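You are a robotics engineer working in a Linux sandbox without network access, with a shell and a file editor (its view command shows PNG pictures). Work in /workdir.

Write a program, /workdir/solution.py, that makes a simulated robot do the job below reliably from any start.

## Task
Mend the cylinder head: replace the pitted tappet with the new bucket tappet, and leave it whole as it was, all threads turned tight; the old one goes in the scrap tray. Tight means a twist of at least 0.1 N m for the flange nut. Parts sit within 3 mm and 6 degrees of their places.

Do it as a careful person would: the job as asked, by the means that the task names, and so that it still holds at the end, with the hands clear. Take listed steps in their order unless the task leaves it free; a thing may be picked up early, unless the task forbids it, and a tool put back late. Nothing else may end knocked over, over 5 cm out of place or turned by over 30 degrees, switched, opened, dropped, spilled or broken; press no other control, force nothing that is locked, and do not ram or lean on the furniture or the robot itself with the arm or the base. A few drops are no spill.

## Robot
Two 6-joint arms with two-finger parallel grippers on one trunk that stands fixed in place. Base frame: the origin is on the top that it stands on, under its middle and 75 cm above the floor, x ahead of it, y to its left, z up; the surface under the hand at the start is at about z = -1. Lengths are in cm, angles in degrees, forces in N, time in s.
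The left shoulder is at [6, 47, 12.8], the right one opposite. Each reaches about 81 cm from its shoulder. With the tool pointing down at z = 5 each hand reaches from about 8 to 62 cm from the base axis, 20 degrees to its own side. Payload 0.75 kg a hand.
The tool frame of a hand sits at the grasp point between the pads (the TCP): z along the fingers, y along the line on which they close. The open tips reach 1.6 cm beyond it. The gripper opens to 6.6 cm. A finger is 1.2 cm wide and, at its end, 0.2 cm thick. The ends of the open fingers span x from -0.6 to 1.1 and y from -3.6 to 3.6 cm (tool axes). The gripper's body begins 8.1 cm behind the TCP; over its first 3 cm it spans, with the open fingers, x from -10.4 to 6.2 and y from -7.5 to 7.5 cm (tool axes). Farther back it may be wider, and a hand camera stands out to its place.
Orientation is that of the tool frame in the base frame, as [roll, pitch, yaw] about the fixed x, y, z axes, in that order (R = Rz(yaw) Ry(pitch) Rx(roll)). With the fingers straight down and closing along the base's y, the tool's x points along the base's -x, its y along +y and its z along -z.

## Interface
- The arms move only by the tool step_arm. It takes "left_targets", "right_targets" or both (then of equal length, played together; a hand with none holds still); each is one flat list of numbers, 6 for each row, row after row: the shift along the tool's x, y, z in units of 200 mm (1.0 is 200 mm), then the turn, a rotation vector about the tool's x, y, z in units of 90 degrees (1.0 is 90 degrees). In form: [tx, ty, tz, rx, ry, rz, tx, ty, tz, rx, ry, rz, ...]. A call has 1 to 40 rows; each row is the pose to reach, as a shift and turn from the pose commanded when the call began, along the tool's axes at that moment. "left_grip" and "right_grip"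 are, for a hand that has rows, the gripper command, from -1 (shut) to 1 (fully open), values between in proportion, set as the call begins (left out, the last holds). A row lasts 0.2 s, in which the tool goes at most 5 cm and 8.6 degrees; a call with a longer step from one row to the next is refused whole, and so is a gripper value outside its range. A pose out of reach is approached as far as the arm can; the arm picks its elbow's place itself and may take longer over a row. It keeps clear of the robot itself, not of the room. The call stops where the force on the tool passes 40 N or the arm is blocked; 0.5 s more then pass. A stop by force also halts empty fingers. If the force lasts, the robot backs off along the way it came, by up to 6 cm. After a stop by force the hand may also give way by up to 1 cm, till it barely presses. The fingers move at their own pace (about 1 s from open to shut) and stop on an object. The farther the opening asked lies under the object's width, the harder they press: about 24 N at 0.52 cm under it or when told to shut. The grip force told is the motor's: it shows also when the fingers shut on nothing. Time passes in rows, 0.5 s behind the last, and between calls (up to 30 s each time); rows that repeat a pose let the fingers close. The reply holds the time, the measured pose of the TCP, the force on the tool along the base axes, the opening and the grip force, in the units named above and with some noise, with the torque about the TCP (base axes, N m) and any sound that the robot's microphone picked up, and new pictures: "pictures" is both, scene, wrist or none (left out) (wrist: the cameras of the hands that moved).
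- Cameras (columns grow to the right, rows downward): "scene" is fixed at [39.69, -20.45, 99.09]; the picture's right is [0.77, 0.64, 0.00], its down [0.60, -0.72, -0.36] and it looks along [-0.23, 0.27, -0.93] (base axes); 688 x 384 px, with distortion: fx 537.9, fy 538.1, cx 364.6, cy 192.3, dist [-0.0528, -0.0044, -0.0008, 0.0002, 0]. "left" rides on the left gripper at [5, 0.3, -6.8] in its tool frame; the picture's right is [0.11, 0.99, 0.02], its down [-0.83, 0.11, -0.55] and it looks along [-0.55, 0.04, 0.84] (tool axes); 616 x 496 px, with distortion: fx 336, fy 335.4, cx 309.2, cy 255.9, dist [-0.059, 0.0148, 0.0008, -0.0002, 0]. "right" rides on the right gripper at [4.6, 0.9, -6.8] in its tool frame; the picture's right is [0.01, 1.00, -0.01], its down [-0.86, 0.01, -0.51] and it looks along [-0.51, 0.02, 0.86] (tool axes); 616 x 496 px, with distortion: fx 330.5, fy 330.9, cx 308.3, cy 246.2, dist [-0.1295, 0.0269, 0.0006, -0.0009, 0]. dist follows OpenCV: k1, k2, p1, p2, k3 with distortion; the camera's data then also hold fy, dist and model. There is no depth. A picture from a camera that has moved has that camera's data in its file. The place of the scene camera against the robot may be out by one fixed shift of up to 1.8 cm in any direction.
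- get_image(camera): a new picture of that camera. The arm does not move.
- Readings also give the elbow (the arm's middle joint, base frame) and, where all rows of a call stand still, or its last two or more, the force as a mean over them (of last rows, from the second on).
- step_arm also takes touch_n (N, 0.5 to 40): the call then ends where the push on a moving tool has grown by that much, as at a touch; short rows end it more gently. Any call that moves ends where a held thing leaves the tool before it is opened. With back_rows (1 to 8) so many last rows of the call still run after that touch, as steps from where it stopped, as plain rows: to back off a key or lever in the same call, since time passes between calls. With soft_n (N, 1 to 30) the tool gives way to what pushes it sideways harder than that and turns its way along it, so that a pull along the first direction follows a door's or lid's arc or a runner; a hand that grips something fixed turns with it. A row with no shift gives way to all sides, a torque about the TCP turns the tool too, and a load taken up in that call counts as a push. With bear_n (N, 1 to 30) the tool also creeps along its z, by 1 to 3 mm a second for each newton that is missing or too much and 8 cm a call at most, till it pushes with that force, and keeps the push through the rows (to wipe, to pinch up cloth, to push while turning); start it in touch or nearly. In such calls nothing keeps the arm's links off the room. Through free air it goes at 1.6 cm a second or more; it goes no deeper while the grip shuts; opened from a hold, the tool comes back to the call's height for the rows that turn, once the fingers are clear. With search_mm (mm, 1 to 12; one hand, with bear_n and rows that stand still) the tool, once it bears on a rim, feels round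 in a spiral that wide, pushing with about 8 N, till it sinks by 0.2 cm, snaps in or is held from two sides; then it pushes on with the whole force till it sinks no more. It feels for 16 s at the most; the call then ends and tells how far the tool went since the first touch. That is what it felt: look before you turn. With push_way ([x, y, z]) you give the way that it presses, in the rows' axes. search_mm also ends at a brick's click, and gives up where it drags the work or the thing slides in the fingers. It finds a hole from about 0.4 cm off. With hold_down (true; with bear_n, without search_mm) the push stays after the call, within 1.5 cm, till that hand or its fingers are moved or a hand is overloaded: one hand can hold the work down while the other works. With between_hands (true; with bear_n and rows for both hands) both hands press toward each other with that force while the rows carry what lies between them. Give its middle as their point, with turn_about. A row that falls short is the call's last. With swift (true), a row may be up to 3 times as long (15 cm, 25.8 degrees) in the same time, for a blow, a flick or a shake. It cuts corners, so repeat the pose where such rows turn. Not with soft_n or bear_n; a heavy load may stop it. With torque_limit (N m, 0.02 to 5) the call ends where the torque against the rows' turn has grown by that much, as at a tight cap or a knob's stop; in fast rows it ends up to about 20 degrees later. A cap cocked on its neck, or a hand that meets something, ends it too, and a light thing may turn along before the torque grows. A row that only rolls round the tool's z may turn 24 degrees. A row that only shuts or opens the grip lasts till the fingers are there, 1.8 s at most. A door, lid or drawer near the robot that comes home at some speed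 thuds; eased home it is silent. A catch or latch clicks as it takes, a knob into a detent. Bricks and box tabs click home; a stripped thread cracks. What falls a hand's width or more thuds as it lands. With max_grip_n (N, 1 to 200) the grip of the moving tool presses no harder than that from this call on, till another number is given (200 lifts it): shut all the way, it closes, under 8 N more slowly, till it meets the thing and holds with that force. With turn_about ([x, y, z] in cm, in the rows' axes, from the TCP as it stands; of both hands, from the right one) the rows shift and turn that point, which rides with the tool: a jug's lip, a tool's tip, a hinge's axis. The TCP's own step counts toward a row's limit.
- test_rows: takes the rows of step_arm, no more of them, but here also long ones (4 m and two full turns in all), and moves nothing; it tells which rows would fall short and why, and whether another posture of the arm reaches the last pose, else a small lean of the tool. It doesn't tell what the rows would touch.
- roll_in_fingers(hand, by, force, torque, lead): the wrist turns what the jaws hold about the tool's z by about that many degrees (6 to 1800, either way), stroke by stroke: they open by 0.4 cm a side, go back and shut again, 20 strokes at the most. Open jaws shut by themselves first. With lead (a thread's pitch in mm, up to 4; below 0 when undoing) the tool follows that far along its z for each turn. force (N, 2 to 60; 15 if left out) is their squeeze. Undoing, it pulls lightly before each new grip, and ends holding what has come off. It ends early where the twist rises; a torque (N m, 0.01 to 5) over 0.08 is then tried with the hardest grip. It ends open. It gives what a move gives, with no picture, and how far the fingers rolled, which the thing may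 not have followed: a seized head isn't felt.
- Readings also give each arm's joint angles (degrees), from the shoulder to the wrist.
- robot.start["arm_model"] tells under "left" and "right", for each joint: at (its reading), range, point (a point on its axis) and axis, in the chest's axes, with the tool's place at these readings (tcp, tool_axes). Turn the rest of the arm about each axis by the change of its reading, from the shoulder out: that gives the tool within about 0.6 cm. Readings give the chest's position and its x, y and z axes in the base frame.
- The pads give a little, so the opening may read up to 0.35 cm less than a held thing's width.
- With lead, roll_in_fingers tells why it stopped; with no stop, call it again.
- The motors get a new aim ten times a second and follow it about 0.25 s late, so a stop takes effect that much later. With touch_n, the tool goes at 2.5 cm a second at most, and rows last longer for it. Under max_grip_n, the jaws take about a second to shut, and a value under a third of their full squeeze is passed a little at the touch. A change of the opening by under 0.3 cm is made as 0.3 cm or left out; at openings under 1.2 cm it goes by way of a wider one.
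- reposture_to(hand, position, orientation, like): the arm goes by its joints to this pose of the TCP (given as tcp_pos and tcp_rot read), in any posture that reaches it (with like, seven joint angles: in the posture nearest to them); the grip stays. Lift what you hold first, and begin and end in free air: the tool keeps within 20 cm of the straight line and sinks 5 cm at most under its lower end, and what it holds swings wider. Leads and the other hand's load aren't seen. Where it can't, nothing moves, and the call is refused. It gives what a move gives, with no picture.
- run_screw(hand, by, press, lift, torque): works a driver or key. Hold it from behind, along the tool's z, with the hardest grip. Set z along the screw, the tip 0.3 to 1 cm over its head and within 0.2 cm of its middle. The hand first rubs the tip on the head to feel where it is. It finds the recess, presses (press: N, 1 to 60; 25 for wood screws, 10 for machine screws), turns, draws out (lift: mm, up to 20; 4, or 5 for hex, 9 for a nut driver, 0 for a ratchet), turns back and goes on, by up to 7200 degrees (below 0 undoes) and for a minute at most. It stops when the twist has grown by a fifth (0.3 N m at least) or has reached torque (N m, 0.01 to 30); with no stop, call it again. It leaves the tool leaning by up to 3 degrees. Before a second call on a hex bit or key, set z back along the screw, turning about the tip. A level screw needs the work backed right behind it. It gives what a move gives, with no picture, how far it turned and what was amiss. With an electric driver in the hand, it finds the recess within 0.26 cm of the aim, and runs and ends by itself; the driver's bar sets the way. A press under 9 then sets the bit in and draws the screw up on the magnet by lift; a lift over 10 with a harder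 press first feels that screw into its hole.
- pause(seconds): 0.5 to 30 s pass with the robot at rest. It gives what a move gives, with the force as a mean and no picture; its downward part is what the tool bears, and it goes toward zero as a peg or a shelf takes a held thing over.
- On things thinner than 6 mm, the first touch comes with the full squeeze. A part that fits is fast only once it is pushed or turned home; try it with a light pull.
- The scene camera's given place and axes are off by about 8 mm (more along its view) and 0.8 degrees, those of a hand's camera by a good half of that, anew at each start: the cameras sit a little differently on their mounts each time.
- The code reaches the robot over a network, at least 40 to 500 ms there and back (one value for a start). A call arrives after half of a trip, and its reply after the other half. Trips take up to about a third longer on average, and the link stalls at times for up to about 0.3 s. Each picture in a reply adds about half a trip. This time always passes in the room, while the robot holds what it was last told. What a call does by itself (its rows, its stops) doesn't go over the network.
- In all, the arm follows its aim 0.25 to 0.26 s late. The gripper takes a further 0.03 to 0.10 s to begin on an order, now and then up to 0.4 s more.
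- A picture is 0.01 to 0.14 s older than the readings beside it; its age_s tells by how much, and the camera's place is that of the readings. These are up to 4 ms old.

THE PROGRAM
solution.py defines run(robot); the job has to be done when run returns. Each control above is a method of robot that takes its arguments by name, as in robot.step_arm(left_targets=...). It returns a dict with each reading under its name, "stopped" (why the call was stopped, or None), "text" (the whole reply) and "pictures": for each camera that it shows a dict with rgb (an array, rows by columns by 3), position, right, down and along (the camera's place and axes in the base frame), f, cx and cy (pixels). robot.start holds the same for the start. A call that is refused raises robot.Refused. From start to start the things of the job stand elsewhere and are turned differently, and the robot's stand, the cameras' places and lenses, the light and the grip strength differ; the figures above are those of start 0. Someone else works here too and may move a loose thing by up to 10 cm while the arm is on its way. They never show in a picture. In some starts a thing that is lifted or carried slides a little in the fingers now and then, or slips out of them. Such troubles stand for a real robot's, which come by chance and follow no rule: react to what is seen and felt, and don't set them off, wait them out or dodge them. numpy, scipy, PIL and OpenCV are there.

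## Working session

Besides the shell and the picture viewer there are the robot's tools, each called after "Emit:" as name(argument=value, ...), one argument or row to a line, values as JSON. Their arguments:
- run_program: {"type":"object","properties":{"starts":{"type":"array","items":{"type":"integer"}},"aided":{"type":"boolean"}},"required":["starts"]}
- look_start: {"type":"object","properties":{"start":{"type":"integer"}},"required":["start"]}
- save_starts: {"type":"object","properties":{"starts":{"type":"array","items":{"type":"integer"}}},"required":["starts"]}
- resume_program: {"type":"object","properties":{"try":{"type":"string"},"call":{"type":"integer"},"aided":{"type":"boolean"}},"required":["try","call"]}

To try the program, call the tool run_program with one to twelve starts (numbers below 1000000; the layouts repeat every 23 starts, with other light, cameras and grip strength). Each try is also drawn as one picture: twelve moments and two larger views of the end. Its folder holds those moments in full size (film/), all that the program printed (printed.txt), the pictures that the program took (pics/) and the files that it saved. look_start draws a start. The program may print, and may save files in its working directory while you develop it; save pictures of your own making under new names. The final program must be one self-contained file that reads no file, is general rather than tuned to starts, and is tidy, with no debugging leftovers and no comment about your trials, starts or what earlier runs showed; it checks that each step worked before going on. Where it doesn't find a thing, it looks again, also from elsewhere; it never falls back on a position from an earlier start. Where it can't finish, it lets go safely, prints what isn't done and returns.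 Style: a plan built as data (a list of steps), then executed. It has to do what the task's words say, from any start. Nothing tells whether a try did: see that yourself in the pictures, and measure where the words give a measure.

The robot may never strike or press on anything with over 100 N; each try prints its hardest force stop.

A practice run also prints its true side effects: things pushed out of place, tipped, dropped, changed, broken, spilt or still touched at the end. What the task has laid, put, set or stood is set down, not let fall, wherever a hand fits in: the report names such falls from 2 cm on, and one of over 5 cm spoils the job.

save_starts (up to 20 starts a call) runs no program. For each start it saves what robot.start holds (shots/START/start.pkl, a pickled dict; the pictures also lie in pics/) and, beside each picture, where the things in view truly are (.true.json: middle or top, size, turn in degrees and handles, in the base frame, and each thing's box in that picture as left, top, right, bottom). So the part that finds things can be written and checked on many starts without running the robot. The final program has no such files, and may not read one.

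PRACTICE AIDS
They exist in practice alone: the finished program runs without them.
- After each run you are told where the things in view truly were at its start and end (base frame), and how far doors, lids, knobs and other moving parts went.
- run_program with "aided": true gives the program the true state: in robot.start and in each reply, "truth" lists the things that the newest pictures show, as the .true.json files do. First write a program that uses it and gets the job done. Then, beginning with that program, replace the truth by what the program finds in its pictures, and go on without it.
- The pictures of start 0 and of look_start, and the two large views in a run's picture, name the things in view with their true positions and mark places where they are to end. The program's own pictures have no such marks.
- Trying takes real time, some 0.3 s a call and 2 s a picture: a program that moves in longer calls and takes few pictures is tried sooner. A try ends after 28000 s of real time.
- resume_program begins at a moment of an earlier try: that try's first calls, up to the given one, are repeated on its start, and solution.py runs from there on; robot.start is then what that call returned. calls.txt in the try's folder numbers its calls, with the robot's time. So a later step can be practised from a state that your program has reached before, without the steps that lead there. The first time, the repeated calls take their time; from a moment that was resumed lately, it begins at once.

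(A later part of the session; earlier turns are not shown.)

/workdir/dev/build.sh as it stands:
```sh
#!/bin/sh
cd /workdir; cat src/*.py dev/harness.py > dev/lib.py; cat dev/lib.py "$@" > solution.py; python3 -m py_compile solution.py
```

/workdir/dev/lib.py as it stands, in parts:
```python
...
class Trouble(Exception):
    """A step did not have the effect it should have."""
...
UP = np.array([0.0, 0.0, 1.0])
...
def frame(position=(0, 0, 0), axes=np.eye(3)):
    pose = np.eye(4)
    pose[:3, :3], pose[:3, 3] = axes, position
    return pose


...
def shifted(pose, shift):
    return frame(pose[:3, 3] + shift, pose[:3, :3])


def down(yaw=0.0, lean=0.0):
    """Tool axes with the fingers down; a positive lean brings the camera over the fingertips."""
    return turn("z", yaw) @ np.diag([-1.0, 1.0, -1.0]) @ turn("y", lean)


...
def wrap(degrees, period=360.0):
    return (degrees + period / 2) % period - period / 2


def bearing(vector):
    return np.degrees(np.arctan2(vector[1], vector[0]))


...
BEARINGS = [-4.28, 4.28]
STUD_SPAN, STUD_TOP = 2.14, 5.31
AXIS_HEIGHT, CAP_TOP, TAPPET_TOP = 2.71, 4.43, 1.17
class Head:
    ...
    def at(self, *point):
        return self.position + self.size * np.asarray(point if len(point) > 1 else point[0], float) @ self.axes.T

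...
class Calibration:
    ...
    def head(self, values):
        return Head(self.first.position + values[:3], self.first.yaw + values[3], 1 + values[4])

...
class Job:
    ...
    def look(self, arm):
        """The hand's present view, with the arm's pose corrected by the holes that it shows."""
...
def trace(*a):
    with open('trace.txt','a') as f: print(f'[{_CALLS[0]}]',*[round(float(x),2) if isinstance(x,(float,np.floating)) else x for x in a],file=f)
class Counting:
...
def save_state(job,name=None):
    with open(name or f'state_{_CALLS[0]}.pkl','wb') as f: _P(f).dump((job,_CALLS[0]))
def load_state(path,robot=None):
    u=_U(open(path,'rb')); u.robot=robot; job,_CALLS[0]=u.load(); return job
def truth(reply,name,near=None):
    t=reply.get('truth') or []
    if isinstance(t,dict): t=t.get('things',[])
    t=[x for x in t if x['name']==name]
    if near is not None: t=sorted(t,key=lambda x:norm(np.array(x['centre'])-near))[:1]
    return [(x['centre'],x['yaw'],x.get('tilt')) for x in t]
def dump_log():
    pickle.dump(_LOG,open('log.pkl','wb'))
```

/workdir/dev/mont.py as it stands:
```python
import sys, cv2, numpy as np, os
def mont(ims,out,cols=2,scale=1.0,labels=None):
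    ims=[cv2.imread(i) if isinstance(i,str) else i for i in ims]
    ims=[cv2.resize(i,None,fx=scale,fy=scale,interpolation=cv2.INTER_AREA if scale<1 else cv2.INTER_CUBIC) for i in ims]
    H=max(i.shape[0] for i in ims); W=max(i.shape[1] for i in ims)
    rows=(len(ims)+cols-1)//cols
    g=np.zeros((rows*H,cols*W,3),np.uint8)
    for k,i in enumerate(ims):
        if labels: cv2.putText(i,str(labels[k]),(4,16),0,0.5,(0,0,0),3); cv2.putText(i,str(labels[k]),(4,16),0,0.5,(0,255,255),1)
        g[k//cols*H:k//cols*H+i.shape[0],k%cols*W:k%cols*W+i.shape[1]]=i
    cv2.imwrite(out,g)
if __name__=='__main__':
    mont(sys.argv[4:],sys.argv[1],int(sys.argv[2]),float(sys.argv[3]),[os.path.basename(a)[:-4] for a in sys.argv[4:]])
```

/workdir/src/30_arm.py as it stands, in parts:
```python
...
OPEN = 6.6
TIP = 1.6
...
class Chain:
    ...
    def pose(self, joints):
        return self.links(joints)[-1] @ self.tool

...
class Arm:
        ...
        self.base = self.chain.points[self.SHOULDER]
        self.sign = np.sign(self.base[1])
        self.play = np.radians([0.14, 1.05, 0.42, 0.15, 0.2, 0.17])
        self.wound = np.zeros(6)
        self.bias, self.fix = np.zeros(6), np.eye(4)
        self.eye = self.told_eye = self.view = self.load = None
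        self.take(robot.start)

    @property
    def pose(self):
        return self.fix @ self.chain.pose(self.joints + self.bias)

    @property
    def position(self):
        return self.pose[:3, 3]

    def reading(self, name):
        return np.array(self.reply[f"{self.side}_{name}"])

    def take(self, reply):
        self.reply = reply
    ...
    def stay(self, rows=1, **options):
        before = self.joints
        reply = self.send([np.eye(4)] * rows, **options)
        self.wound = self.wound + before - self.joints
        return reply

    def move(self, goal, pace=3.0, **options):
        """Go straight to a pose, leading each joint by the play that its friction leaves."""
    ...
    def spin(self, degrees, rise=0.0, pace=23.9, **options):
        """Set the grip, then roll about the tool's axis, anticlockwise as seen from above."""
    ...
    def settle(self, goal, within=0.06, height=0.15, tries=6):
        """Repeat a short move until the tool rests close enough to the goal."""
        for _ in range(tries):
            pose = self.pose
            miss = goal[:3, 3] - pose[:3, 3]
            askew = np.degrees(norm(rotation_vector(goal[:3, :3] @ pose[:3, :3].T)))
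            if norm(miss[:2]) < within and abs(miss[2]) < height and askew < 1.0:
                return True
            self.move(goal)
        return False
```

Emit:
resume_program(
  try="012_start0",
  call=121,
  aided=true,
)

```text
start 0: the program ran to its end; ended at 301 s after 14 calls; force stops 0; side effects: ch nut2 is still touched; picture: runs/013_start0/film.png
truly, at the start (base frame, cm): bucket tappet middle [13.3, -15.1, 7.9], turned 93.0 degrees; bucket tappet middle [13.1, -11.4, 7.9], turned 93.0 degrees; bucket tappet middle [29.9, 6.3, 0.3], turned 49.0 degrees; bucket tappet middle [12.5, 1.7, 7.9], turned 93.0 degrees; bucket tappet middle [12.4, 5.4, 7.9], turned 93.0 degrees; camshaft middle [12.9, -6.4, 10.8], turned 93.0 degrees; cam bearing cap middle [13.0, -9.1, 11.5], turned 93.0 degrees; cam bearing cap middle [12.6, -0.6, 11.5], turned 93.0 degrees; flange nut middle [15.1, -9.0, 13.2], turned -100.0 degrees; flange nut middle [10.9, -9.1, 13.1], turned -119.0 degrees; flange nut middle [14.7, -0.5, 13.0], turned 93.0 degrees; flange nut middle [10.5, -0.7, 13.0], turned 93.0 degrees; pitted tappet middle [12.7, -3.0, 7.9], turned 93.0 degrees; scrap tray top [8.6, 18.5, -0.6], turned 167.0 degrees; camshaft rest middle [24.3, -37.2, 1.1], turned 73.0 degrees; red scrap tray middle [8.6, 18.5, 0.3], turned -13.0 degrees
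truly, at the end (base frame, cm): bucket tappet middle [13.3, -15.1, 7.9], turned 93.0 degrees; bucket tappet middle [13.1, -11.4, 7.9], turned 93.0 degrees; bucket tappet middle [12.9, -6.7, 7.9], turned 93.0 degrees; bucket tappet middle [29.9, 6.3, 0.3], turned 49.0 degrees; bucket tappet middle [12.5, 1.7, 7.9], turned 93.0 degrees; bucket tappet middle [12.4, 5.4, 7.9], turned 93.0 degrees; camshaft middle [12.9, -6.4, 10.8], turned 93.0 degrees; cam bearing cap middle [13.0, -9.1, 11.5], turned 93.0 degrees; cam bearing cap middle [12.6, -0.6, 11.5], turned 93.0 degrees; flange nut middle [29.8, -21.8, -0.4], turned -30.0 degrees; flange nut middle [29.4, -17.9, -0.4], turned -32.0 degrees; flange nut middle [14.7, -0.5, 13.0], turned 180.0 degrees; flange nut middle [10.5, -0.7, 13.0], turned 93.0 degrees; pitted tappet middle [12.7, -3.0, 7.9], turned 93.0 degrees; scrap tray top [8.6, 18.5, -0.6], turned 167.0 degrees; red scrap tray middle [8.6, 18.5, 0.3], turned -13.0 degrees
```

```bash
cd /workdir; grep -v look $(ls -d runs/* | tail -1)/trace.txt
```

```text
[30] start [-0.02 -0.14  0.55] yaw -89.32 open 2.55 F [1.5 5.4 4.8] T 0.0 [([14.7, -0.5, 13.0], 93.0, 0)] [([10.5, -0.7, 13.0], 93.0, 0)] [([12.6, -0.6, 11.5], 93.0, 0)] None
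[31] shut [-0.04 -0.14  0.58] yaw -89.92 open 1.32 F [1.  2.1 5.3] T 0.04 [([14.7, -0.5, 13.0], 93.0, 0)] [([10.5, -0.7, 13.0], 93.0, 0)] [([12.6, -0.6, 11.5], 93.0, 0)] None
[32] turned [-0.02 -0.14  0.57] yaw -80.72 open 1.32 F [0.4 8.7 6.3] T -0.08 [([14.7, -0.5, 13.0], 93.0, 0)] [([10.5, -0.7, 13.0], 93.0, 0)] [([12.6, -0.6, 11.5], 93.0, 0)] None
[33] turned [-0.01 -0.14  0.57] yaw -70.32 open 1.28 F [ 1.3 10.7 10.8] T -0.03 [([14.7, -0.5, 13.0], 93.0, 0)] [([10.5, -0.7, 13.0], 93.0, 0)] [([12.6, -0.6, 11.5], 93.0, 0)] None
[34] turned [ 0.01 -0.15  0.57] yaw -60.52 open 1.19 F [0.6 5.7 6.8] T 0.02 [([14.7, -0.5, 13.0], 93.0, 0)] [([10.5, -0.7, 13.0], 93.0, 0)] [([12.6, -0.6, 11.5], 93.0, 0)] None
[35] turned [ 0.02 -0.13  0.57] yaw -50.91 open 1.17 F [ 2.2 12.3 12.2] T -0.1 [([14.7, -0.5, 13.0], 99.0, 0)] [([10.5, -0.7, 13.0], 93.0, 0)] [([12.6, -0.6, 11.5], 93.0, 0)] None
[36] turned [ 0.02 -0.12  0.57] yaw -40.81 open 1.17 F [1.6 6.5 7.9] T -0.04 [([14.7, -0.5, 13.0], 109.0, 0)] [([10.5, -0.7, 13.0], 93.0, 0)] [([12.6, -0.6, 11.5], 93.0, 0)] None
[37] turned [ 0.03 -0.11  0.57] yaw -30.71 open 1.17 F [2.5 9.7 9. ] T -0.07 [([14.7, -0.5, 13.0], 119.0, 0)] [([10.5, -0.7, 13.0], 93.0, 0)] [([12.6, -0.6, 11.5], 93.0, 0)] None
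[38] turned [ 0.03 -0.1   0.58] yaw -20.81 open 1.17 F [2.8 8.4 9.6] T -0.05 [([14.7, -0.5, 13.0], 129.0, 0)] [([10.5, -0.7, 13.0], 93.0, 0)] [([12.6, -0.6, 11.5], 93.0, 0)] None
[39] turned [ 0.01 -0.08  0.59] yaw -10.91 open 1.17 F [ 2.8 10.3  9.9] T -0.08 [([14.7, -0.5, 13.0], 139.0, 0)] [([10.5, -0.7, 13.0], 93.0, 0)] [([12.6, -0.6, 11.5], 93.0, 0)] None
[40] turned [ 0.02 -0.07  0.58] yaw -0.41 open 1.17 F [ 3.1 14.6 12. ] T -0.04 [([14.7, -0.5, 13.0], 150.0, 0)] [([10.5, -0.7, 13.0], 93.0, 0)] [([12.6, -0.6, 11.5], 93.0, 0)] None
[41] turned [ 0.01 -0.06  0.59] yaw 9.09 open 1.17 F [2.  5.6 6.7] T -0.09 [([14.7, -0.5, 13.0], 159.0, 0)] [([10.5, -0.7, 13.0], 93.0, 0)] [([12.6, -0.6, 11.5], 93.0, 0)] None
[42] turned [ 0.01 -0.05  0.59] yaw 19.29 open 1.17 F [ 0.2 -1.7  0.4] T -0.03 [([14.7, -0.5, 13.0], 170.0, 0)] [([10.5, -0.7, 13.0], 93.0, 0)] [([12.6, -0.6, 11.5], 93.0, 0)] None
[43] turned [ 0.   -0.04  0.6 ] yaw 29.19 open 1.17 F [ 0.7 -1.8  1.3] T -0.02 [([14.7, -0.5, 13.0], 179.0, 0)] [([10.5, -0.7, 13.0], 93.0, 0)] [([12.6, -0.6, 11.5], 93.0, 0)] None
```

```bash
cd /workdir && python3 - <<'EOF'
p='/workdir/src/30_arm.py'
s=open(p).read()
s=s.replace('''    def reading(self, name):''','''    @property
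    def yaw(self):
        return wrap(bearing(self.pose[:3, 1]) - 90)

    def reading(self, name):''')
open(p,'w').write(s)
EOF
cat > dev/exp8.py <<'EOF'
def run(robot):
    robot=Counting(robot); job=load_state('/workdir/runs/009_start0/state_29.pkl',robot)
    h=job.head; arm=job.arms[0]
    def rep(tag,ref,name):
        p=arm.pose
        trace(tag,p[:3,3]-ref,'yaw',arm.yaw,'open',arm.opening,'F',arm.reading('contact_force'),arm.reading('torque')[2],truth(arm.reply,name,p[:3,3]),arm.reply['stopped'],arm.reply['clock'])
    job.parked={}
    try:
        for i,(b,y) in enumerate(product(BEARINGS,(-STUD_SPAN,STUD_SPAN))):
            top=h.at(b,y,5.66); mid=h.yaw-90; R=down(mid)
            arm.move(frame(top+[0,0,6],R),grip=2.6); arm.move(frame(top+[0,0,2.6],R),look=True); job.look(arm)
            arm.settle(frame(top+[0,0,2.4],R),.15,.3)
            g=frame(top+[0,0,0.9],R); arm.move(g,pace=.4)
            for k in range(18):
                arm.spin(mid-60-arm.yaw,grip=2.4)
                arm.settle(frame(top+[0,0,.9+.04*k],down(mid-60)),.2,.17,3)
                r=arm.spin(120,0.04,pace=8 if k==0 else 23.9,grip=0,look=k<1)
                if k<1 or r['stopped']: rep('turned',top,'flange nut')
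            job.look(arm); rep('held',top,'flange nut')
            g=arm.pose; below=g[2,3]-h.at(0,0,CAP_TOP+.7)[2]
            arm.move(shifted(g,.8*UP),pace=.3,look=True); rep('tried',top,'flange nut')
            arm.move(shifted(g,3*UP),pace=1)
            spot=np.array([29,-22+4*i,h.bench+below])
            arm.move(frame([*spot[:2],g[2,3]+3],R)); arm.move(frame(spot+UP,R)); arm.move(frame(spot-.05*UP,R),pace=.3,look=True); rep('down',spot,'flange nut')
            job.parked['nut',i]=(g,arm.pose)
            arm.stay(grip=2.6); arm.move(shifted(arm.pose,3*UP),pace=1,look=True); rep('released',spot,'flange nut')
            arm.move(frame([*spot[:2],g[2,3]+5],R))
        for i,b in enumerate(BEARINGS):
            top=h.at(b,0,CAP_TOP); R=down(h.yaw)
            g=frame(top+[0,0,TIP-1.2]-R[:,0]*.3,R)
            arm.move(shifted(g,8*UP),grip=OPEN); arm.move(shifted(g,2.5*UP),look=True); job.look(arm)
            arm.settle(shifted(g,2.3*UP),.1,.3); arm.move(g,pace=.4); arm.settle(g,.1,.2)
            arm.stay(grip=0,look=True); job.look(arm); rep('held',g[:3,3],'cam bearing cap')
            g=arm.pose; below=g[2,3]-h.at(0,0,AXIS_HEIGHT)[2]
            arm.move(shifted(g,4*UP),pace=.3,look=True); rep('lifted',g[:3,3],'cam bearing cap')
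            spot=np.array([29,-5+5*i,h.bench+below])
            arm.move(frame([*spot[:2],g[2,3]+4],g[:3,:3])); arm.move(frame(spot+UP,g[:3,:3])); arm.move(frame(spot-.05*UP,g[:3,:3]),pace=.3,look=True); rep('down',spot,'cam bearing cap')
            job.parked['cap',i]=(g,arm.pose)
            arm.stay(grip=OPEN); arm.move(shifted(arm.pose,3*UP),pace=1,look=True); rep('released',spot,'cam bearing cap')
            arm.move(frame([*spot[:2],g[2,3]+8],g[:3,:3]))
        save_state(job)
        R=down(h.yaw); g=frame(h.at(-.2,0,AXIS_HEIGHT)+.7*UP-R[:,0]*.3,R)
        arm.move(shifted(g,9*UP),grip=4,look=True); arm.move(shifted(g,3.5*UP),look=True); job.look(arm)
        arm.settle(shifted(g,3.3*UP),.15,.3); arm.move(g,pace=.5); arm.settle(g,.1,.2)
        arm.stay(grip=0,look=True); job.look(arm); rep('held',g[:3,3],'camshaft')
        g=job.parked['shaft']=arm.pose
        arm.move(shifted(g,1.5*UP),pace=.3,look=True); rep('half',g[:3,3],'camshaft')
        arm.move(shifted(g,7*UP),pace=.5,look=True); rep('lifted',g[:3,3],'camshaft')
        arm.move(frame([30,-32,22],R),pace=2,look=True); rep('aside',g[:3,3],'camshaft')
        save_state(job)
        arm=job.arms[1]
        R=down(h.yaw-180); g=frame(h.at(1.85,0,.3)+TIP*UP-R[:,0]*.3,R)
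        arm.move(shifted(g,12*UP),grip=4,look=True); arm.move(shifted(g,5*UP),look=True); job.look(arm)
        arm.move(shifted(g,1.5*UP),pace=1,look=True); job.look(arm)
        arm.settle(shifted(g,1.5*UP),.15,.3); arm.move(g,pace=.4); arm.settle(g,.1,.15)
        arm.stay(grip=0,look=True); job.look(arm); rep('held',g[:3,3],'pitted tappet')
        g=job.parked['tappet']=arm.pose
        arm.move(shifted(g,1.0*UP),pace=.3,look=True); rep('half',g[:3,3],'pitted tappet')
        arm.move(shifted(g,2.5*UP),pace=.3,look=True); rep('out',g[:3,3],'pitted tappet')
        arm.move(shifted(g,8*UP),pace=1,look=True); rep('lifted',g[:3,3],'pitted tappet')
        save_state(job)
    finally: dump_log()
EOF
dev/build.sh dev/exp8.py
```

```text
(no output)
```

Emit:
resume_program(
  try="009_start0",
  call=29,
  aided=true,
)

```text
start 0: the program ran to its end; ended at 696 s after 319 calls; force stops 0; side effects: none; picture: runs/014_start0/film.png
truly, at the start (base frame, cm): bucket tappet middle [13.3, -15.1, 7.9], turned 93.0 degrees; bucket tappet middle [13.1, -11.4, 7.9], turned 93.0 degrees; bucket tappet middle [29.9, 6.3, 0.3], turned 49.0 degrees; bucket tappet middle [12.5, 1.7, 7.9], turned 93.0 degrees; bucket tappet middle [12.4, 5.4, 7.9], turned 93.0 degrees; camshaft middle [12.9, -6.4, 10.8], turned 93.0 degrees; cam bearing cap middle [13.0, -9.1, 11.5], turned 93.0 degrees; cam bearing cap middle [12.6, -0.6, 11.5], turned 93.0 degrees; flange nut middle [15.1, -9.0, 13.2], turned -100.0 degrees; flange nut middle [10.9, -9.1, 13.1], turned -119.0 degrees; flange nut middle [14.7, -0.5, 13.0], turned 93.0 degrees; flange nut middle [10.5, -0.7, 13.0], turned 93.0 degrees; pitted tappet middle [12.7, -3.0, 7.9], turned 93.0 degrees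; scrap tray top [8.6, 18.5, -0.6], turned 167.0 degrees; camshaft rest middle [24.3, -37.2, 1.1], turned 73.0 degrees; red scrap tray middle [8.6, 18.5, 0.3], turned -13.0 degrees
truly, at the end (base frame, cm): bucket tappet middle [13.2, -15.1, 7.9], turned 93.0 degrees; bucket tappet middle [13.1, -11.4, 7.9], turned 93.0 degrees; bucket tappet middle [12.9, -6.7, 7.9], turned 92.0 degrees; bucket tappet middle [29.9, 6.3, 0.3], turned 49.0 degrees; bucket tappet middle [12.4, 5.4, 7.9], turned 93.0 degrees; camshaft middle [12.9, -6.4, 10.8], turned 93.0 degrees; cam bearing cap middle [29.1, -5.1, -0.1], turned 93.0 degrees; cam bearing cap middle [12.7, -0.7, 11.5], turned 93.0 degrees; flange nut middle [29.4, -21.7, -0.4], turned -148.0 degrees; flange nut middle [29.3, -17.9, -0.4], turned 152.0 degrees; flange nut middle [14.7, -0.5, 13.7], turned 41.0 degrees; flange nut middle [15.4, 1.6, 8.7], turned -176.0 degrees; pitted tappet middle [12.7, -3.0, 7.9], turned 97.0 degrees; scrap tray top [8.6, 18.5, -0.6], turned 167.0 degrees; camshaft rest middle [24.3, -37.2, 1.1], turned 73.0 degrees; red scrap tray middle [8.6, 18.5, 0.3], turned -13.0 degrees
```

```bash
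cd /workdir; d=$(ls -d runs/* | tail -1); grep -v look $d/trace.txt; ls $d; python3 dev/mont.py view/a.png 4 0.55 $(ls $d/pics/*.png | tail -16)
```

```text
[35] turned [-0.09 -0.21  1.05] yaw 61.76 open 1.17 F [-1.2 -8.1  2.3] -0.09 [([15.1, -9.0, 13.2], 30.0, 0)] None 89.5
[90] held [-0.04 -0.05  1.56] yaw 60.61 open 1.17 F [ 3.5 13.1 10. ] -0.07 [([15.1, -8.9, 13.7], -90.0, 0)] None 190.5
[91] tried [-0.11 -0.14  2.05] yaw 60.94 open 1.17 F [-1.8 -7.2 -6.1] -0.06 [([15.1, -9.0, 14.2], -90.0, 1)] None 192.3
[95] down [0.02 0.12 0.1 ] yaw 2.14 open 1.17 F [-8.6 -7.3  5.8] -0.04 [([29.4, -21.7, -0.4], -148.0, 0)] None 201.3
[97] released [0.05 0.02 2.9 ] yaw 2.33 open 2.55 F [-1.  -1.4 -9.3] 0.06 [([29.4, -21.7, -0.4], -148.0, 0)] None 204.2
[105] turned [-0.04 -0.05  0.87] yaw 60.85 open 1.32 F [ 0.4 -7.7 -0.2] -0.04 [([10.9, -9.1, 13.1], -6.0, 0)] None 220.9
[163] held [-0.07 -0.04  1.49] yaw 60.77 open 1.17 F [-0.5 -2.1  3.8] -0.05 [([10.9, -9.2, 13.7], -149.0, 0)] None 323.9
[164] tried [-0.02 -0.07  2.25] yaw 61.41 open 1.17 F [ -0.7 -11.   -5.2] -0.04 [([10.9, -9.2, 14.5], -148.0, 0)] None 325.7
[168] down [ 0.09 -0.09  0.05] yaw 1.76 open 1.17 F [2.1 2.1 7.2] -0.04 [([29.3, -17.9, -0.4], 152.0, 0)] None 334.8
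[170] released [-0.02 -0.1   2.99] yaw 1.76 open 2.55 F [ 0.1 -0.8 -9.4] 0.03 [([29.3, -17.9, -0.4], 152.0, 0)] None 338.5
[176] turned [-0.04 -0.02  0.88] yaw 61.48 open 1.17 F [ 2.4  8.3 -0.9] -0.08 [([14.7, -0.5, 13.1], -148.0, 0)] None 352.8
[230] held [0.05 0.07 1.52] yaw 61.29 open 1.17 F [0.6 6.9 2.9] -0.07 [([14.7, -0.5, 13.7], 91.0, 0)] None 450.7
[231] tried [-0.   -0.    1.66] yaw 61.71 open 1.17 F [ -2.3 -13.9 -18. ] -0.01 [([14.7, -0.5, 13.7], 92.0, 0)] None 452.5
[235] down [ 0.01  0.05 -0.11] yaw 1.75 open 0.0 F [2.4 2.4 5.9] -0.07 [([29.3, -17.9, -0.4], 152.0, 0)] None 461.9
[237] released [-0.26 -0.01  2.79] yaw 2.03 open 2.6 F [-0.1 -0.6 -9.6] 0.0 [([29.3, -17.9, -0.4], 152.0, 0)] None 465.8
[244] turned [-0.1  -0.11  0.94] yaw 61.47 open 1.17 F [-1.5 -4.3  7.1] -0.05 [([10.5, -0.7, 13.1], -148.0, 0)] None 480.9
[296] held [-0.02  0.03  1.58] yaw 60.88 open 1.17 F [-0.2  4.4  2.6] -0.07 [([10.5, -0.7, 13.7], 91.0, 0)] None 576.7
[297] tried [-0.02  0.    1.66] yaw 61.0 open 1.17 F [ -2.  -17.1 -19.2] 0.02 [([10.5, -0.7, 13.7], 91.0, 0)] None 578.5
[301] down [ 0.3  -0.09 -0.15] yaw 2.11 open 0.0 F [-2.4 -3.   2.6] -0.08 [([29.3, -17.9, -0.4], 152.0, 0)] None 588.1
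[303] released [ 0.13 -0.22  2.66] yaw 2.3 open 2.6 F [-0.8  0.2 -9.6] 0.03 [([29.3, -17.9, -0.4], 152.0, 0)] None 591.6
[311] held [-0.02  0.02 -0.09] yaw 92.1 open 5.72 F [-1.2 -1.1  3.3] 0.03 [([13.0, -9.0, 11.5], 93.0, 0)] None 607.0
[312] lifted [-0.01 -0.12  3.66] yaw 91.86 open 5.72 F [ 1.   0.2 -8.8] 0.01 [([13.0, -9.2, 15.2], 92.0, 0)] None 611.0
[315] down [0.03 0.09 0.12] yaw 92.29 open 5.72 F [ 2.4  7.5 10.6] 0.02 [([29.1, -5.1, -0.1], 93.0, 0)] None 617.5
[317] released [ 0.03 -0.31  2.51] yaw 92.38 open 6.6 F [-0.8 -1.1 -7.9] -0.05 [([29.1, -5.1, -0.1], 93.0, 0)] None 621.2
[324] held [-0.   -0.14 -0.29] yaw 91.81 open 5.74 F [-1.1 -5.1  1.2] 0.02 [([12.7, -0.6, 11.5], 92.0, 0)] None 633.7
[325] lifted [ 0.23 -0.22  3.69] yaw 91.76 open 0.0 F [ 0.  -0.4 -0.2] -0.01 [([12.7, -0.6, 11.5], 92.0, 0)] stopped in row 16 (right hand): the held thing left the tool; the commanded pose is now the measured one 638.4
[328] down [ 0.21 -0.14 -0.13] yaw 91.87 open 0.0 F [ 0.4 -0.4  6.2] 0.0 [([29.1, -5.1, -0.1], 93.0, 0)] None 645.0
[330] released [ 0.28 -0.36  2.31] yaw 91.77 open 6.6 F [ 0.4 -1.4 -9. ] 0.06 [([29.1, -5.1, -0.1], 93.0, 0)] None 649.3
[336] held [-0.02 -0.07 -0.31] yaw 91.76 open 2.0 F [-0.3 -5.8  2.6] 0.0 [([12.9, -6.4, 10.8], 93.0, 0)] None 661.1
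[337] half [-0.07 -0.13  0.72] yaw 91.81 open 2.0 F [  0.8  -0.5 -15.2] -0.03 [([12.8, -6.5, 11.5], 93.0, 1)] None 663.3
[338] lifted [-0.04  0.01  5.76] yaw 91.89 open 0.0 F [0.2 3.  2.6] 0.01 [([12.9, -6.4, 10.8], 93.0, 0)] stopped in row 11 (right hand): the held thing left the tool; the commanded pose is now the measured one 666.7
[339] aside [ 17.17 -27.52  10.72] yaw 92.0 open 0.0 F [ 0.3  1.2 -7.2] -0.04 [([12.9, -6.4, 10.8], 93.0, 0)] None 671.2
[345] held [-0.19 -0.42 -0.12] yaw -90.02 open 2.97 F [ 1.2 -9.5  4.9] -0.54 [([12.7, -3.0, 7.9], 93.0, 0)] None 688.4
[346] half [0.1  0.09 0.49] yaw -89.67 open 2.75 F [ -2.8  17.2 -10.4] 0.1 [([12.7, -3.0, 8.2], 93.0, 4)] None 690.4
[347] out [0.01 0.04 1.54] yaw -89.87 open 2.53 F [  0.    7.  -18.2] 0.06 [([12.7, -3.0, 7.9], 97.0, 0)] None 693.0
[348] lifted [-0.02 -0.08  6.83] yaw -89.97 open 0.0 F [ 1.8 -8.5  3.2] -0.04 [([12.7, -3.0, 7.9], 97.0, 0)] stopped in row 6 (left hand): the held thing left the tool; the commanded pose is now the measured one 695.5
calls.txt
film
film.png
log.pkl
pics
printed.txt
raw.txt
solution.py
state_331.pkl
state_339.pkl
state_348.pkl
trace.txt
```

View /workdir/view/a.png

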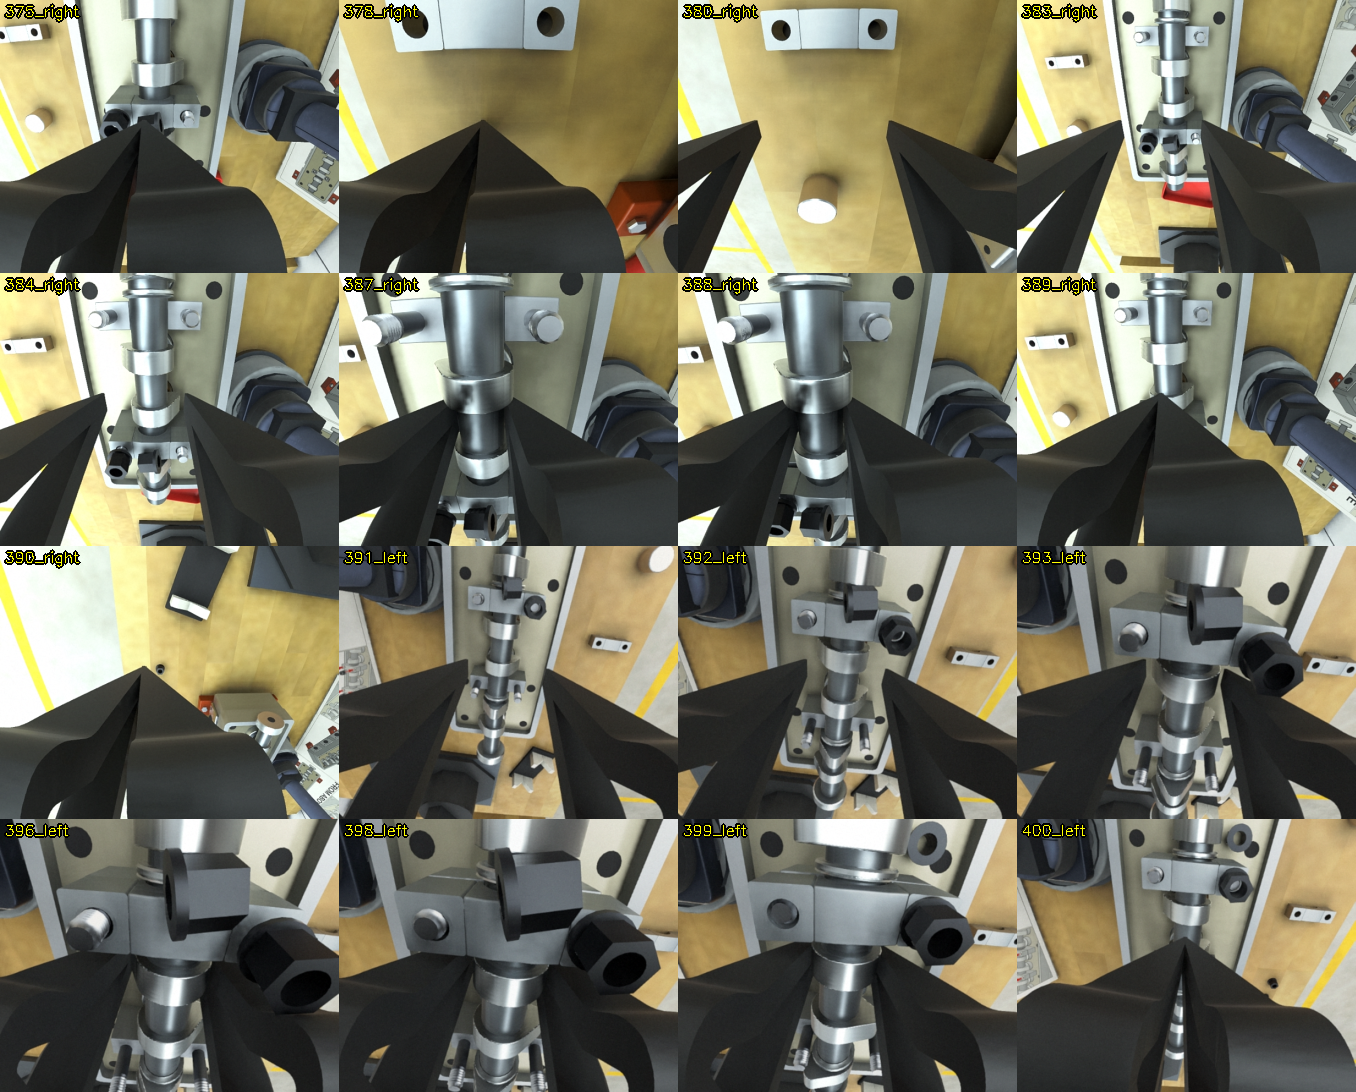

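```bash
cd /workdir && python3 - <<'EOF'
p='/workdir/dev/exp8.py'
s=open(p).read()
a=s.index("            for k in range(18):"); b=s.index("            arm.move(shifted(g,3*UP),pace=1)")
s=s[:a]+'''            for k in range(26):
                arm.spin(mid-60-arm.yaw,grip=2.4)
                arm.settle(frame(top+[0,0,.9+.04*min(k,17)],down(mid-60)),.3,.22,3)
                r=arm.spin(120,0.04*(k<18),pace=8 if k==0 else 23.9,grip=0,look=k>=18)
                if r['stopped']: rep('turned',top,'flange nut')
                if k>=18:
                    job.look(arm); rep('held',top,'flange nut')
                    g=arm.pose; below=g[2,3]-h.at(0,0,CAP_TOP+.72)[2]
                    arm.move(shifted(g,.8*UP),pace=.3,look=True); rep('tried',top,'flange nut')
                    if arm.position[2]-g[2,3]>.35: break
                    arm.move(g)
'''+s[b:]
s=s.replace("arm.reply['stopped'],arm.reply['clock'])","arm.reply['stopped'],arm.reply['clock'])\n        if arm.opening<.5: raise Trouble('empty')")
open(p,'w').write(s)
p='/workdir/src/30_arm.py'
s=open(p).read()
s=s.replace("askew < 1.0","askew < 2.0")
open(p,'w').write(s)
EOF
dev/build.sh dev/exp8.py
```

```text
(no output)
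```

Emit:
resume_program(
  try="009_start0",
  call=29,
  aided=true,
)

```text
start 0: the program ran to its end; ended at 633 s after 246 calls; force stops 0; side effects: ch pitted is still touched; ch cam is still touched; picture: runs/015_start0/film.png
truly, at the start (base frame, cm): bucket tappet middle [13.3, -15.1, 7.9], turned 93.0 degrees; bucket tappet middle [13.1, -11.4, 7.9], turned 93.0 degrees; bucket tappet middle [29.9, 6.3, 0.3], turned 49.0 degrees; bucket tappet middle [12.5, 1.7, 7.9], turned 93.0 degrees; bucket tappet middle [12.4, 5.4, 7.9], turned 93.0 degrees; camshaft middle [12.9, -6.4, 10.8], turned 93.0 degrees; cam bearing cap middle [13.0, -9.1, 11.5], turned 93.0 degrees; cam bearing cap middle [12.6, -0.6, 11.5], turned 93.0 degrees; flange nut middle [15.1, -9.0, 13.2], turned -100.0 degrees; flange nut middle [10.9, -9.1, 13.1], turned -119.0 degrees; flange nut middle [14.7, -0.5, 13.0], turned 93.0 degrees; flange nut middle [10.5, -0.7, 13.0], turned 93.0 degrees; pitted tappet middle [12.7, -3.0, 7.9], turned 93.0 degrees; scrap tray top [8.6, 18.5, -0.6], turned 167.0 degrees; camshaft rest middle [24.3, -37.2, 1.1], turned 73.0 degrees; red scrap tray middle [8.6, 18.5, 0.3], turned -13.0 degrees
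truly, at the end (base frame, cm): bucket tappet middle [13.3, -15.1, 7.9], turned 93.0 degrees; bucket tappet middle [13.1, -11.4, 7.9], turned 93.0 degrees; bucket tappet middle [12.9, -6.7, 7.9], turned 93.0 degrees; bucket tappet middle [29.9, 6.3, 0.3], turned 49.0 degrees; bucket tappet middle [12.5, 1.7, 7.9], turned 93.0 degrees; bucket tappet middle [12.4, 5.4, 7.9], turned 93.0 degrees; camshaft middle [30.4, -33.8, 21.0], turned 92.0 degrees; cam bearing cap middle [29.1, -5.2, -0.1], turned 93.0 degrees; cam bearing cap middle [29.2, -0.1, -0.1], turned 92.0 degrees; flange nut middle [29.3, -21.7, -0.4], turned -27.0 degrees; flange nut middle [29.5, -17.4, -0.4], turned -87.0 degrees; flange nut middle [28.8, -13.9, -0.4], turned 152.0 degrees; flange nut middle [29.0, -9.7, -0.4], turned 152.0 degrees; pitted tappet middle [12.7, -3.0, 16.0], turned 93.0 degrees; scrap tray top [8.6, 18.5, -0.6], turned 167.0 degrees; camshaft rest middle [24.3, -37.2, 1.1], turned 73.0 degrees
```

```bash
cd /workdir; d=$(ls -d runs/* | tail -1); grep -v look $d/trace.txt; ls $d; python3 dev/mont.py view/a.png 4 0.55 $(ls $d/pics/*.png | tail -16)
```

```text
[71] held [-0.03 -0.02  1.45] yaw 60.8 open 1.17 F [0.4 0.7 1.4] 0.01 [([15.1, -9.0, 13.8], 32.0, 1)] None 176.1
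[72] tried [-0.13 -0.16  1.96] yaw 61.35 open 1.17 F [-1.4 -6.8 -7.3] 0.03 [([15.0, -9.2, 14.3], 33.0, 2)] None 177.9
[76] down [-0.19 -0.1   0.05] yaw 2.03 open 1.17 F [-5.6 -8.1  9. ] -0.02 [([29.3, -21.7, -0.3], -27.0, 1)] None 187.0
[78] released [0.06 0.24 2.94] yaw 2.32 open 2.55 F [-0.2 -0.7 -9.2] 0.05 [([29.3, -21.7, -0.4], -27.0, 0)] None 190.7
[123] held [-0.17 -0.18  1.59] yaw 61.57 open 1.17 F [-1.1 -7.5  0.5] -0.02 [([10.9, -9.1, 13.7], -28.0, 1)] None 294.4
[124] tried [-0.13  0.1   2.58] yaw 62.01 open 1.17 F [-0.8 -8.  -7. ] -0.01 [([11.0, -8.8, 14.7], -27.0, 1)] None 296.1
[128] down [-0.01  0.16  0.06] yaw 1.96 open 1.17 F [ 2.7  2.8 11. ] 0.0 [([29.5, -17.4, -0.3], -87.0, 1)] None 305.6
[130] released [-0.26 -0.05  2.7 ] yaw 2.34 open 2.55 F [-0.7 -1.  -9.2] -0.01 [([29.5, -17.4, -0.4], -87.0, 0)] None 308.8
[173] held [0.15 0.1  1.55] yaw 61.58 open 1.17 F [ 0.7 10.1 -0.6] -0.02 [([14.7, -0.6, 13.7], -148.0, 0)] None 407.7
[174] tried [ 0.13 -0.07  2.3 ] yaw 62.02 open 1.17 F [-0.6 -7.  -8.2] -0.05 [([14.7, -0.8, 14.5], -148.0, 1)] None 409.5
[178] down [ 0.01 -0.    0.06] yaw 1.86 open 1.17 F [ 4.2  3.3 12.3] -0.04 [([28.8, -13.9, -0.3], 152.0, 0)] None 418.9
[180] released [-0.23 -0.12  2.87] yaw 1.84 open 2.57 F [ 0.3 -1.  -8.6] 0.03 [([28.8, -13.9, -0.4], 152.0, 0)] None 422.6
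[227] held [-0.05  0.03  1.54] yaw 61.39 open 1.17 F [-0.3  1.4  7. ] -0.04 [([10.5, -0.7, 13.7], -148.0, 0)] None 525.6
[228] tried [-0.04 -0.14  2.11] yaw 61.72 open 1.17 F [-1.1 -7.7 -3.1] 0.0 [([10.5, -0.9, 14.3], -148.0, 0)] None 527.4
[232] down [-0.21  0.19  0.09] yaw 1.95 open 1.17 F [2.9 3.3 6.9] -0.03 [([29.0, -9.7, -0.3], 152.0, 1)] None 536.6
[234] released [-0.41 -0.07  2.93] yaw 2.03 open 2.55 F [-0.8 -0.9 -8.1] -0.05 [([29.0, -9.7, -0.4], 152.0, 0)] None 540.4
[240] held [-0.04  0.02 -0.14] yaw 92.39 open 5.72 F [ 0.2 -5.6  2.2] -0.03 [([13.0, -9.1, 11.5], 93.0, 0)] None 553.6
[241] lifted [-0.07 -0.15  3.87] yaw 92.35 open 5.72 F [ 0.7 -0.1 -9.7] 0.0 [([13.0, -9.2, 15.4], 93.0, 0)] None 557.6
[244] down [-0.05 -0.02  0.12] yaw 92.39 open 5.72 F [-2.6 -2.4  5.6] -0.1 [([29.1, -5.2, -0.1], 93.0, 0)] None 564.0
[246] released [-0.09 -0.25  2.36] yaw 92.37 open 6.6 F [-1.6 -0.4 -7.7] -0.03 [([29.1, -5.2, -0.1], 93.0, 0)] None 566.8
[253] held [-0.04 -0.03  0.08] yaw 91.84 open 5.72 F [-1.6 -9.9 -0.6] 0.0 [([12.6, -0.7, 11.5], 92.0, 0)] None 579.4
[254] lifted [0.   0.1  3.57] yaw 91.79 open 5.72 F [-0.4 -0.4 -7.7] -0.04 [([12.6, -0.6, 15.1], 92.0, 0)] None 583.5
[257] down [0.07 0.11 0.07] yaw 92.02 open 5.72 F [ 4.5  3.7 11.4] 0.02 [([29.2, 0.0, -0.1], 93.0, 0)] None 590.0
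[259] released [-0.01 -0.09  2.36] yaw 92.1 open 6.6 F [-0.5 -1.7 -7.6] 0.0 [([29.2, -0.1, -0.1], 92.0, 0)] None 593.7
[264] held [-0.03 -0.06 -0.03] yaw 91.77 open 2.07 F [-0.8  0.8  5.8] -0.02 [([12.9, -6.4, 10.8], 93.0, 0)] None 604.3
[265] half [-0.08 -0.17  0.39] yaw 91.6 open 2.07 F [  1.    2.4 -16.6] -0.04 [([12.8, -6.5, 11.2], 92.0, 1)] None 606.5
[266] lifted [0.   0.02 7.2 ] yaw 91.86 open 2.07 F [  0.1   1.3 -15.5] 0.04 [([12.9, -6.3, 18.0], 93.0, 0)] None 610.5
[267] aside [ 17.28 -27.73  10.35] yaw 91.51 open 2.07 F [  2.3   2.5 -14.7] -0.02 [([30.4, -33.8, 21.0], 92.0, 2)] None 615.0
[272] held [ 0.03 -0.06 -0.02] yaw -87.98 open 2.75 F [ 1.7 -4.8  6.7] -0.03 [([12.8, -3.0, 7.9], 93.0, 0)] None 626.8
[273] half [ 0.02 -0.11  1.34] yaw -87.7 open 2.75 F [-0.9  7.6 -1.1] -0.03 [([12.8, -3.1, 9.3], 93.0, 0)] None 628.8
[274] out [0.03 0.14 2.3 ] yaw -87.85 open 2.75 F [ 0.1  1.2 -7.8] 0.07 [([12.8, -2.9, 10.2], 93.0, 0)] None 630.8
[275] lifted [-0.02 -0.01  8.13] yaw -87.9 open 2.75 F [-3.5 21.9 -8.8] 0.03 [([12.7, -3.0, 16.0], 93.0, 0)] None 633.1
calls.txt
film
film.png
log.pkl
pics
printed.txt
raw.txt
solution.py
state_260.pkl
state_267.pkl
state_275.pkl
trace.txt
```

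View /workdir/view/a.png

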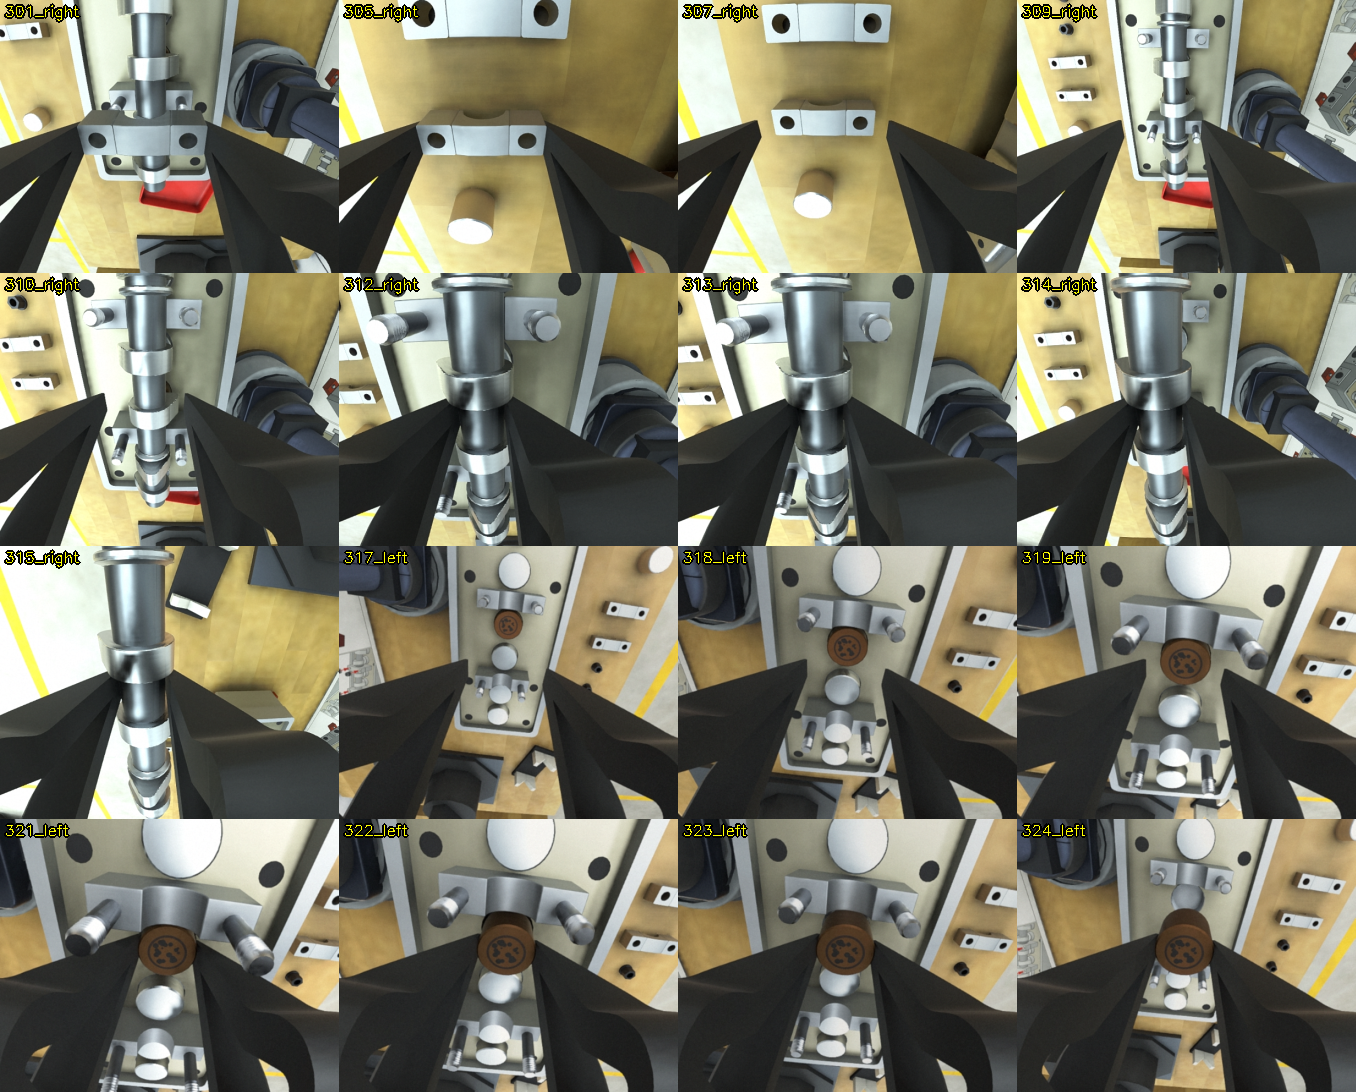

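```bash
cd /workdir
grep look runs/015_start0/trace.txt; cat > dev/exp9.py <<'EOF'
def run(robot):
    robot=Counting(robot); job=load_state('/workdir/runs/015_start0/state_275.pkl',robot)
    h=job.head; arm=job.arms[1]
    def rep(tag,ref,name):
        p=arm.pose
        trace(tag,p[:3,3]-ref,'open',arm.opening,'F',arm.reading('contact_force'),truth(arm.reply,name,p[:3,3]),arm.reply['stopped'],arm.reply['clock'])
        if arm.opening<.5: raise Trouble('empty')
    g=job.parked['tappet']; ref=g[:3,3]; N='pitted tappet'
    try:
        arm.move(shifted(g,[0,-.3,4.5])); arm.move(shifted(g,[0,-.3,2]),pace=.5)
        for off in ([0,0],[.07,0],[0,-.07],[-.12,0],[0,-.12],[.2,0],[0,-.2],[-.2,-.2],[0,0]):
            o=np.r_[off,0]
            arm.move(shifted(g,o+1.8*UP),pace=.4,look=True); job.look(arm)
            arm.settle(shifted(g,o+1.7*UP),.05,.2); rep(f'hover {off}',ref,N)
            arm.move(shifted(g,o+.8*UP),pace=.15,look=True); rep('push',ref,N)
            if arm.position[2]-ref[2]>1.1:
                arm.stay(3,bear_n=5,search_mm=4,look=True); rep('search',ref,N)
                trace([l for l in arm.reply['text'].split('\n') if not l.startswith(('left_','right_','clock','chest'))])
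                arm.wound=np.clip(arm.wound,-arm.play,arm.play)
            if arm.position[2]-ref[2]<1.1:
                arm.move(frame([*arm.position[:2],ref[2]-.15],g[:3,:3]),pace=.2,look=True); rep('home',ref,N)
                arm.move(shifted(arm.pose,1.7*UP),pace=.3)
        save_state(job)
    finally: dump_log()
EOF
dev/build.sh dev/exp9.py
```

```text
[31] look right [0 1 3 5 6] [-0.01  0.02  0.    0.11  0.15  0.03]
[71] look right [0 2 3 5] [-0.01  0.02  0.03 -0.05  0.04  1.05]
[81] look right [1 3 5] [ 0.02  0.04 -0.16  0.06  0.04  0.04]
[123] look right [0 2 3] [ 0.11  0.02  0.01 -0.13 -0.08  0.47]
[133] look right [3 6 7] [-0.04  0.09  0.02  0.02 -0.02  0.02]
[173] look right [7] [-0.13 -0.09 -0.03  0.03 -0.08  0.12]
[183] look right [3 5 7] [0.01 0.1  0.02 0.05 0.   0.04]
[227] look right [5 6] [-0.11  0.01  0.1  -0.07  0.13  0.2 ]
[237] look right [2 3 5 7] [ 0.03 -0.01  0.03 -0.    0.15  0.28]
[240] look right [2 3 5] [ 0.    0.01  0.06 -0.02  0.09  0.07]
[249] look right [6 7] [-0.03 -0.01  0.04 -0.07  0.01  0.09]
[253] look right [6 7] [-0.05  0.    0.05 -0.13  0.01  0.11]
[262] look right [2 3 6] [-0.03 -0.    0.03 -0.03  0.22  0.01]
[269] look left [0 4 5] [-0.04  0.01  0.05  0.05  0.19 -0.01]
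[270] look left [4 5] [-0.04  0.02  0.04 -0.01 -0.03  0.05]
[272] look left [4 5] [-0.06 -0.    0.04  0.   -0.02  0.01]
```

Emit:
resume_program(
  try="015_start0",
  call=275,
  aided=true,
)

```text
start 0: the program crashed; ended at 653 s after 9 calls; force stops 7, the hardest at 55 N; side effects: ch cam is still touched; picture: runs/016_start0/film.png
truly, at the start (base frame, cm): bucket tappet middle [13.3, -15.1, 7.9], turned 93.0 degrees; bucket tappet middle [13.1, -11.4, 7.9], turned 93.0 degrees; bucket tappet middle [29.9, 6.3, 0.3], turned 49.0 degrees; bucket tappet middle [12.5, 1.7, 7.9], turned 93.0 degrees; bucket tappet middle [12.4, 5.4, 7.9], turned 93.0 degrees; camshaft middle [12.9, -6.4, 10.8], turned 93.0 degrees; cam bearing cap middle [13.0, -9.1, 11.5], turned 93.0 degrees; cam bearing cap middle [12.6, -0.6, 11.5], turned 93.0 degrees; flange nut middle [15.1, -9.0, 13.2], turned -100.0 degrees; flange nut middle [10.9, -9.1, 13.1], turned -119.0 degrees; flange nut middle [14.7, -0.5, 13.0], turned 93.0 degrees; flange nut middle [10.5, -0.7, 13.0], turned 93.0 degrees; pitted tappet middle [12.7, -3.0, 7.9], turned 93.0 degrees; scrap tray top [8.6, 18.5, -0.6], turned 167.0 degrees; camshaft rest middle [24.3, -37.2, 1.1], turned 73.0 degrees; red scrap tray middle [8.6, 18.5, 0.3], turned -13.0 degrees
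truly, at the end (base frame, cm): bucket tappet middle [13.3, -15.1, 7.9], turned 93.0 degrees; bucket tappet middle [13.1, -11.4, 7.9], turned 93.0 degrees; bucket tappet middle [12.9, -6.7, 7.9], turned 93.0 degrees; bucket tappet middle [29.9, 6.3, 0.3], turned 49.0 degrees; bucket tappet middle [12.5, 1.7, 7.9], turned 93.0 degrees; bucket tappet middle [12.4, 5.4, 7.9], turned 93.0 degrees; camshaft middle [12.9, -6.0, 11.2], turned 91.0 degrees; cam bearing cap middle [23.2, -8.5, -0.2], turned -10.0 degrees; cam bearing cap middle [20.8, 3.7, 1.5], turned -157.0 degrees; flange nut middle [29.3, -21.7, -0.4], turned -27.0 degrees; flange nut middle [29.5, -17.4, -0.4], turned -87.0 degrees; flange nut middle [28.8, -13.9, -0.4], turned 152.0 degrees; flange nut middle [29.0, -9.7, -0.4], turned 152.0 degrees; pitted tappet middle [12.7, -3.0, 7.9], turned 91.0 degrees; scrap tray top [8.6, 18.5, -0.6], turned 167.0 degrees; red scrap tray middle [8.6, 18.5, 0.3], turned -13.0 degrees
Traceback (most recent call last):
  File "solution.py", line 629, in run
    arm.settle(shifted(g,o+1.7*UP),.05,.2); rep(f'hover {off}',ref,N)
                                            ~~~^^^^^^^^^^^^^^^^^^^^^^
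  File "solution.py", line 622, in rep
    if arm.opening<.5: raise Trouble('empty')
                       ^^^^^^^^^^^^^^^^^^^^^^
<run_path>.Trouble: empty
```

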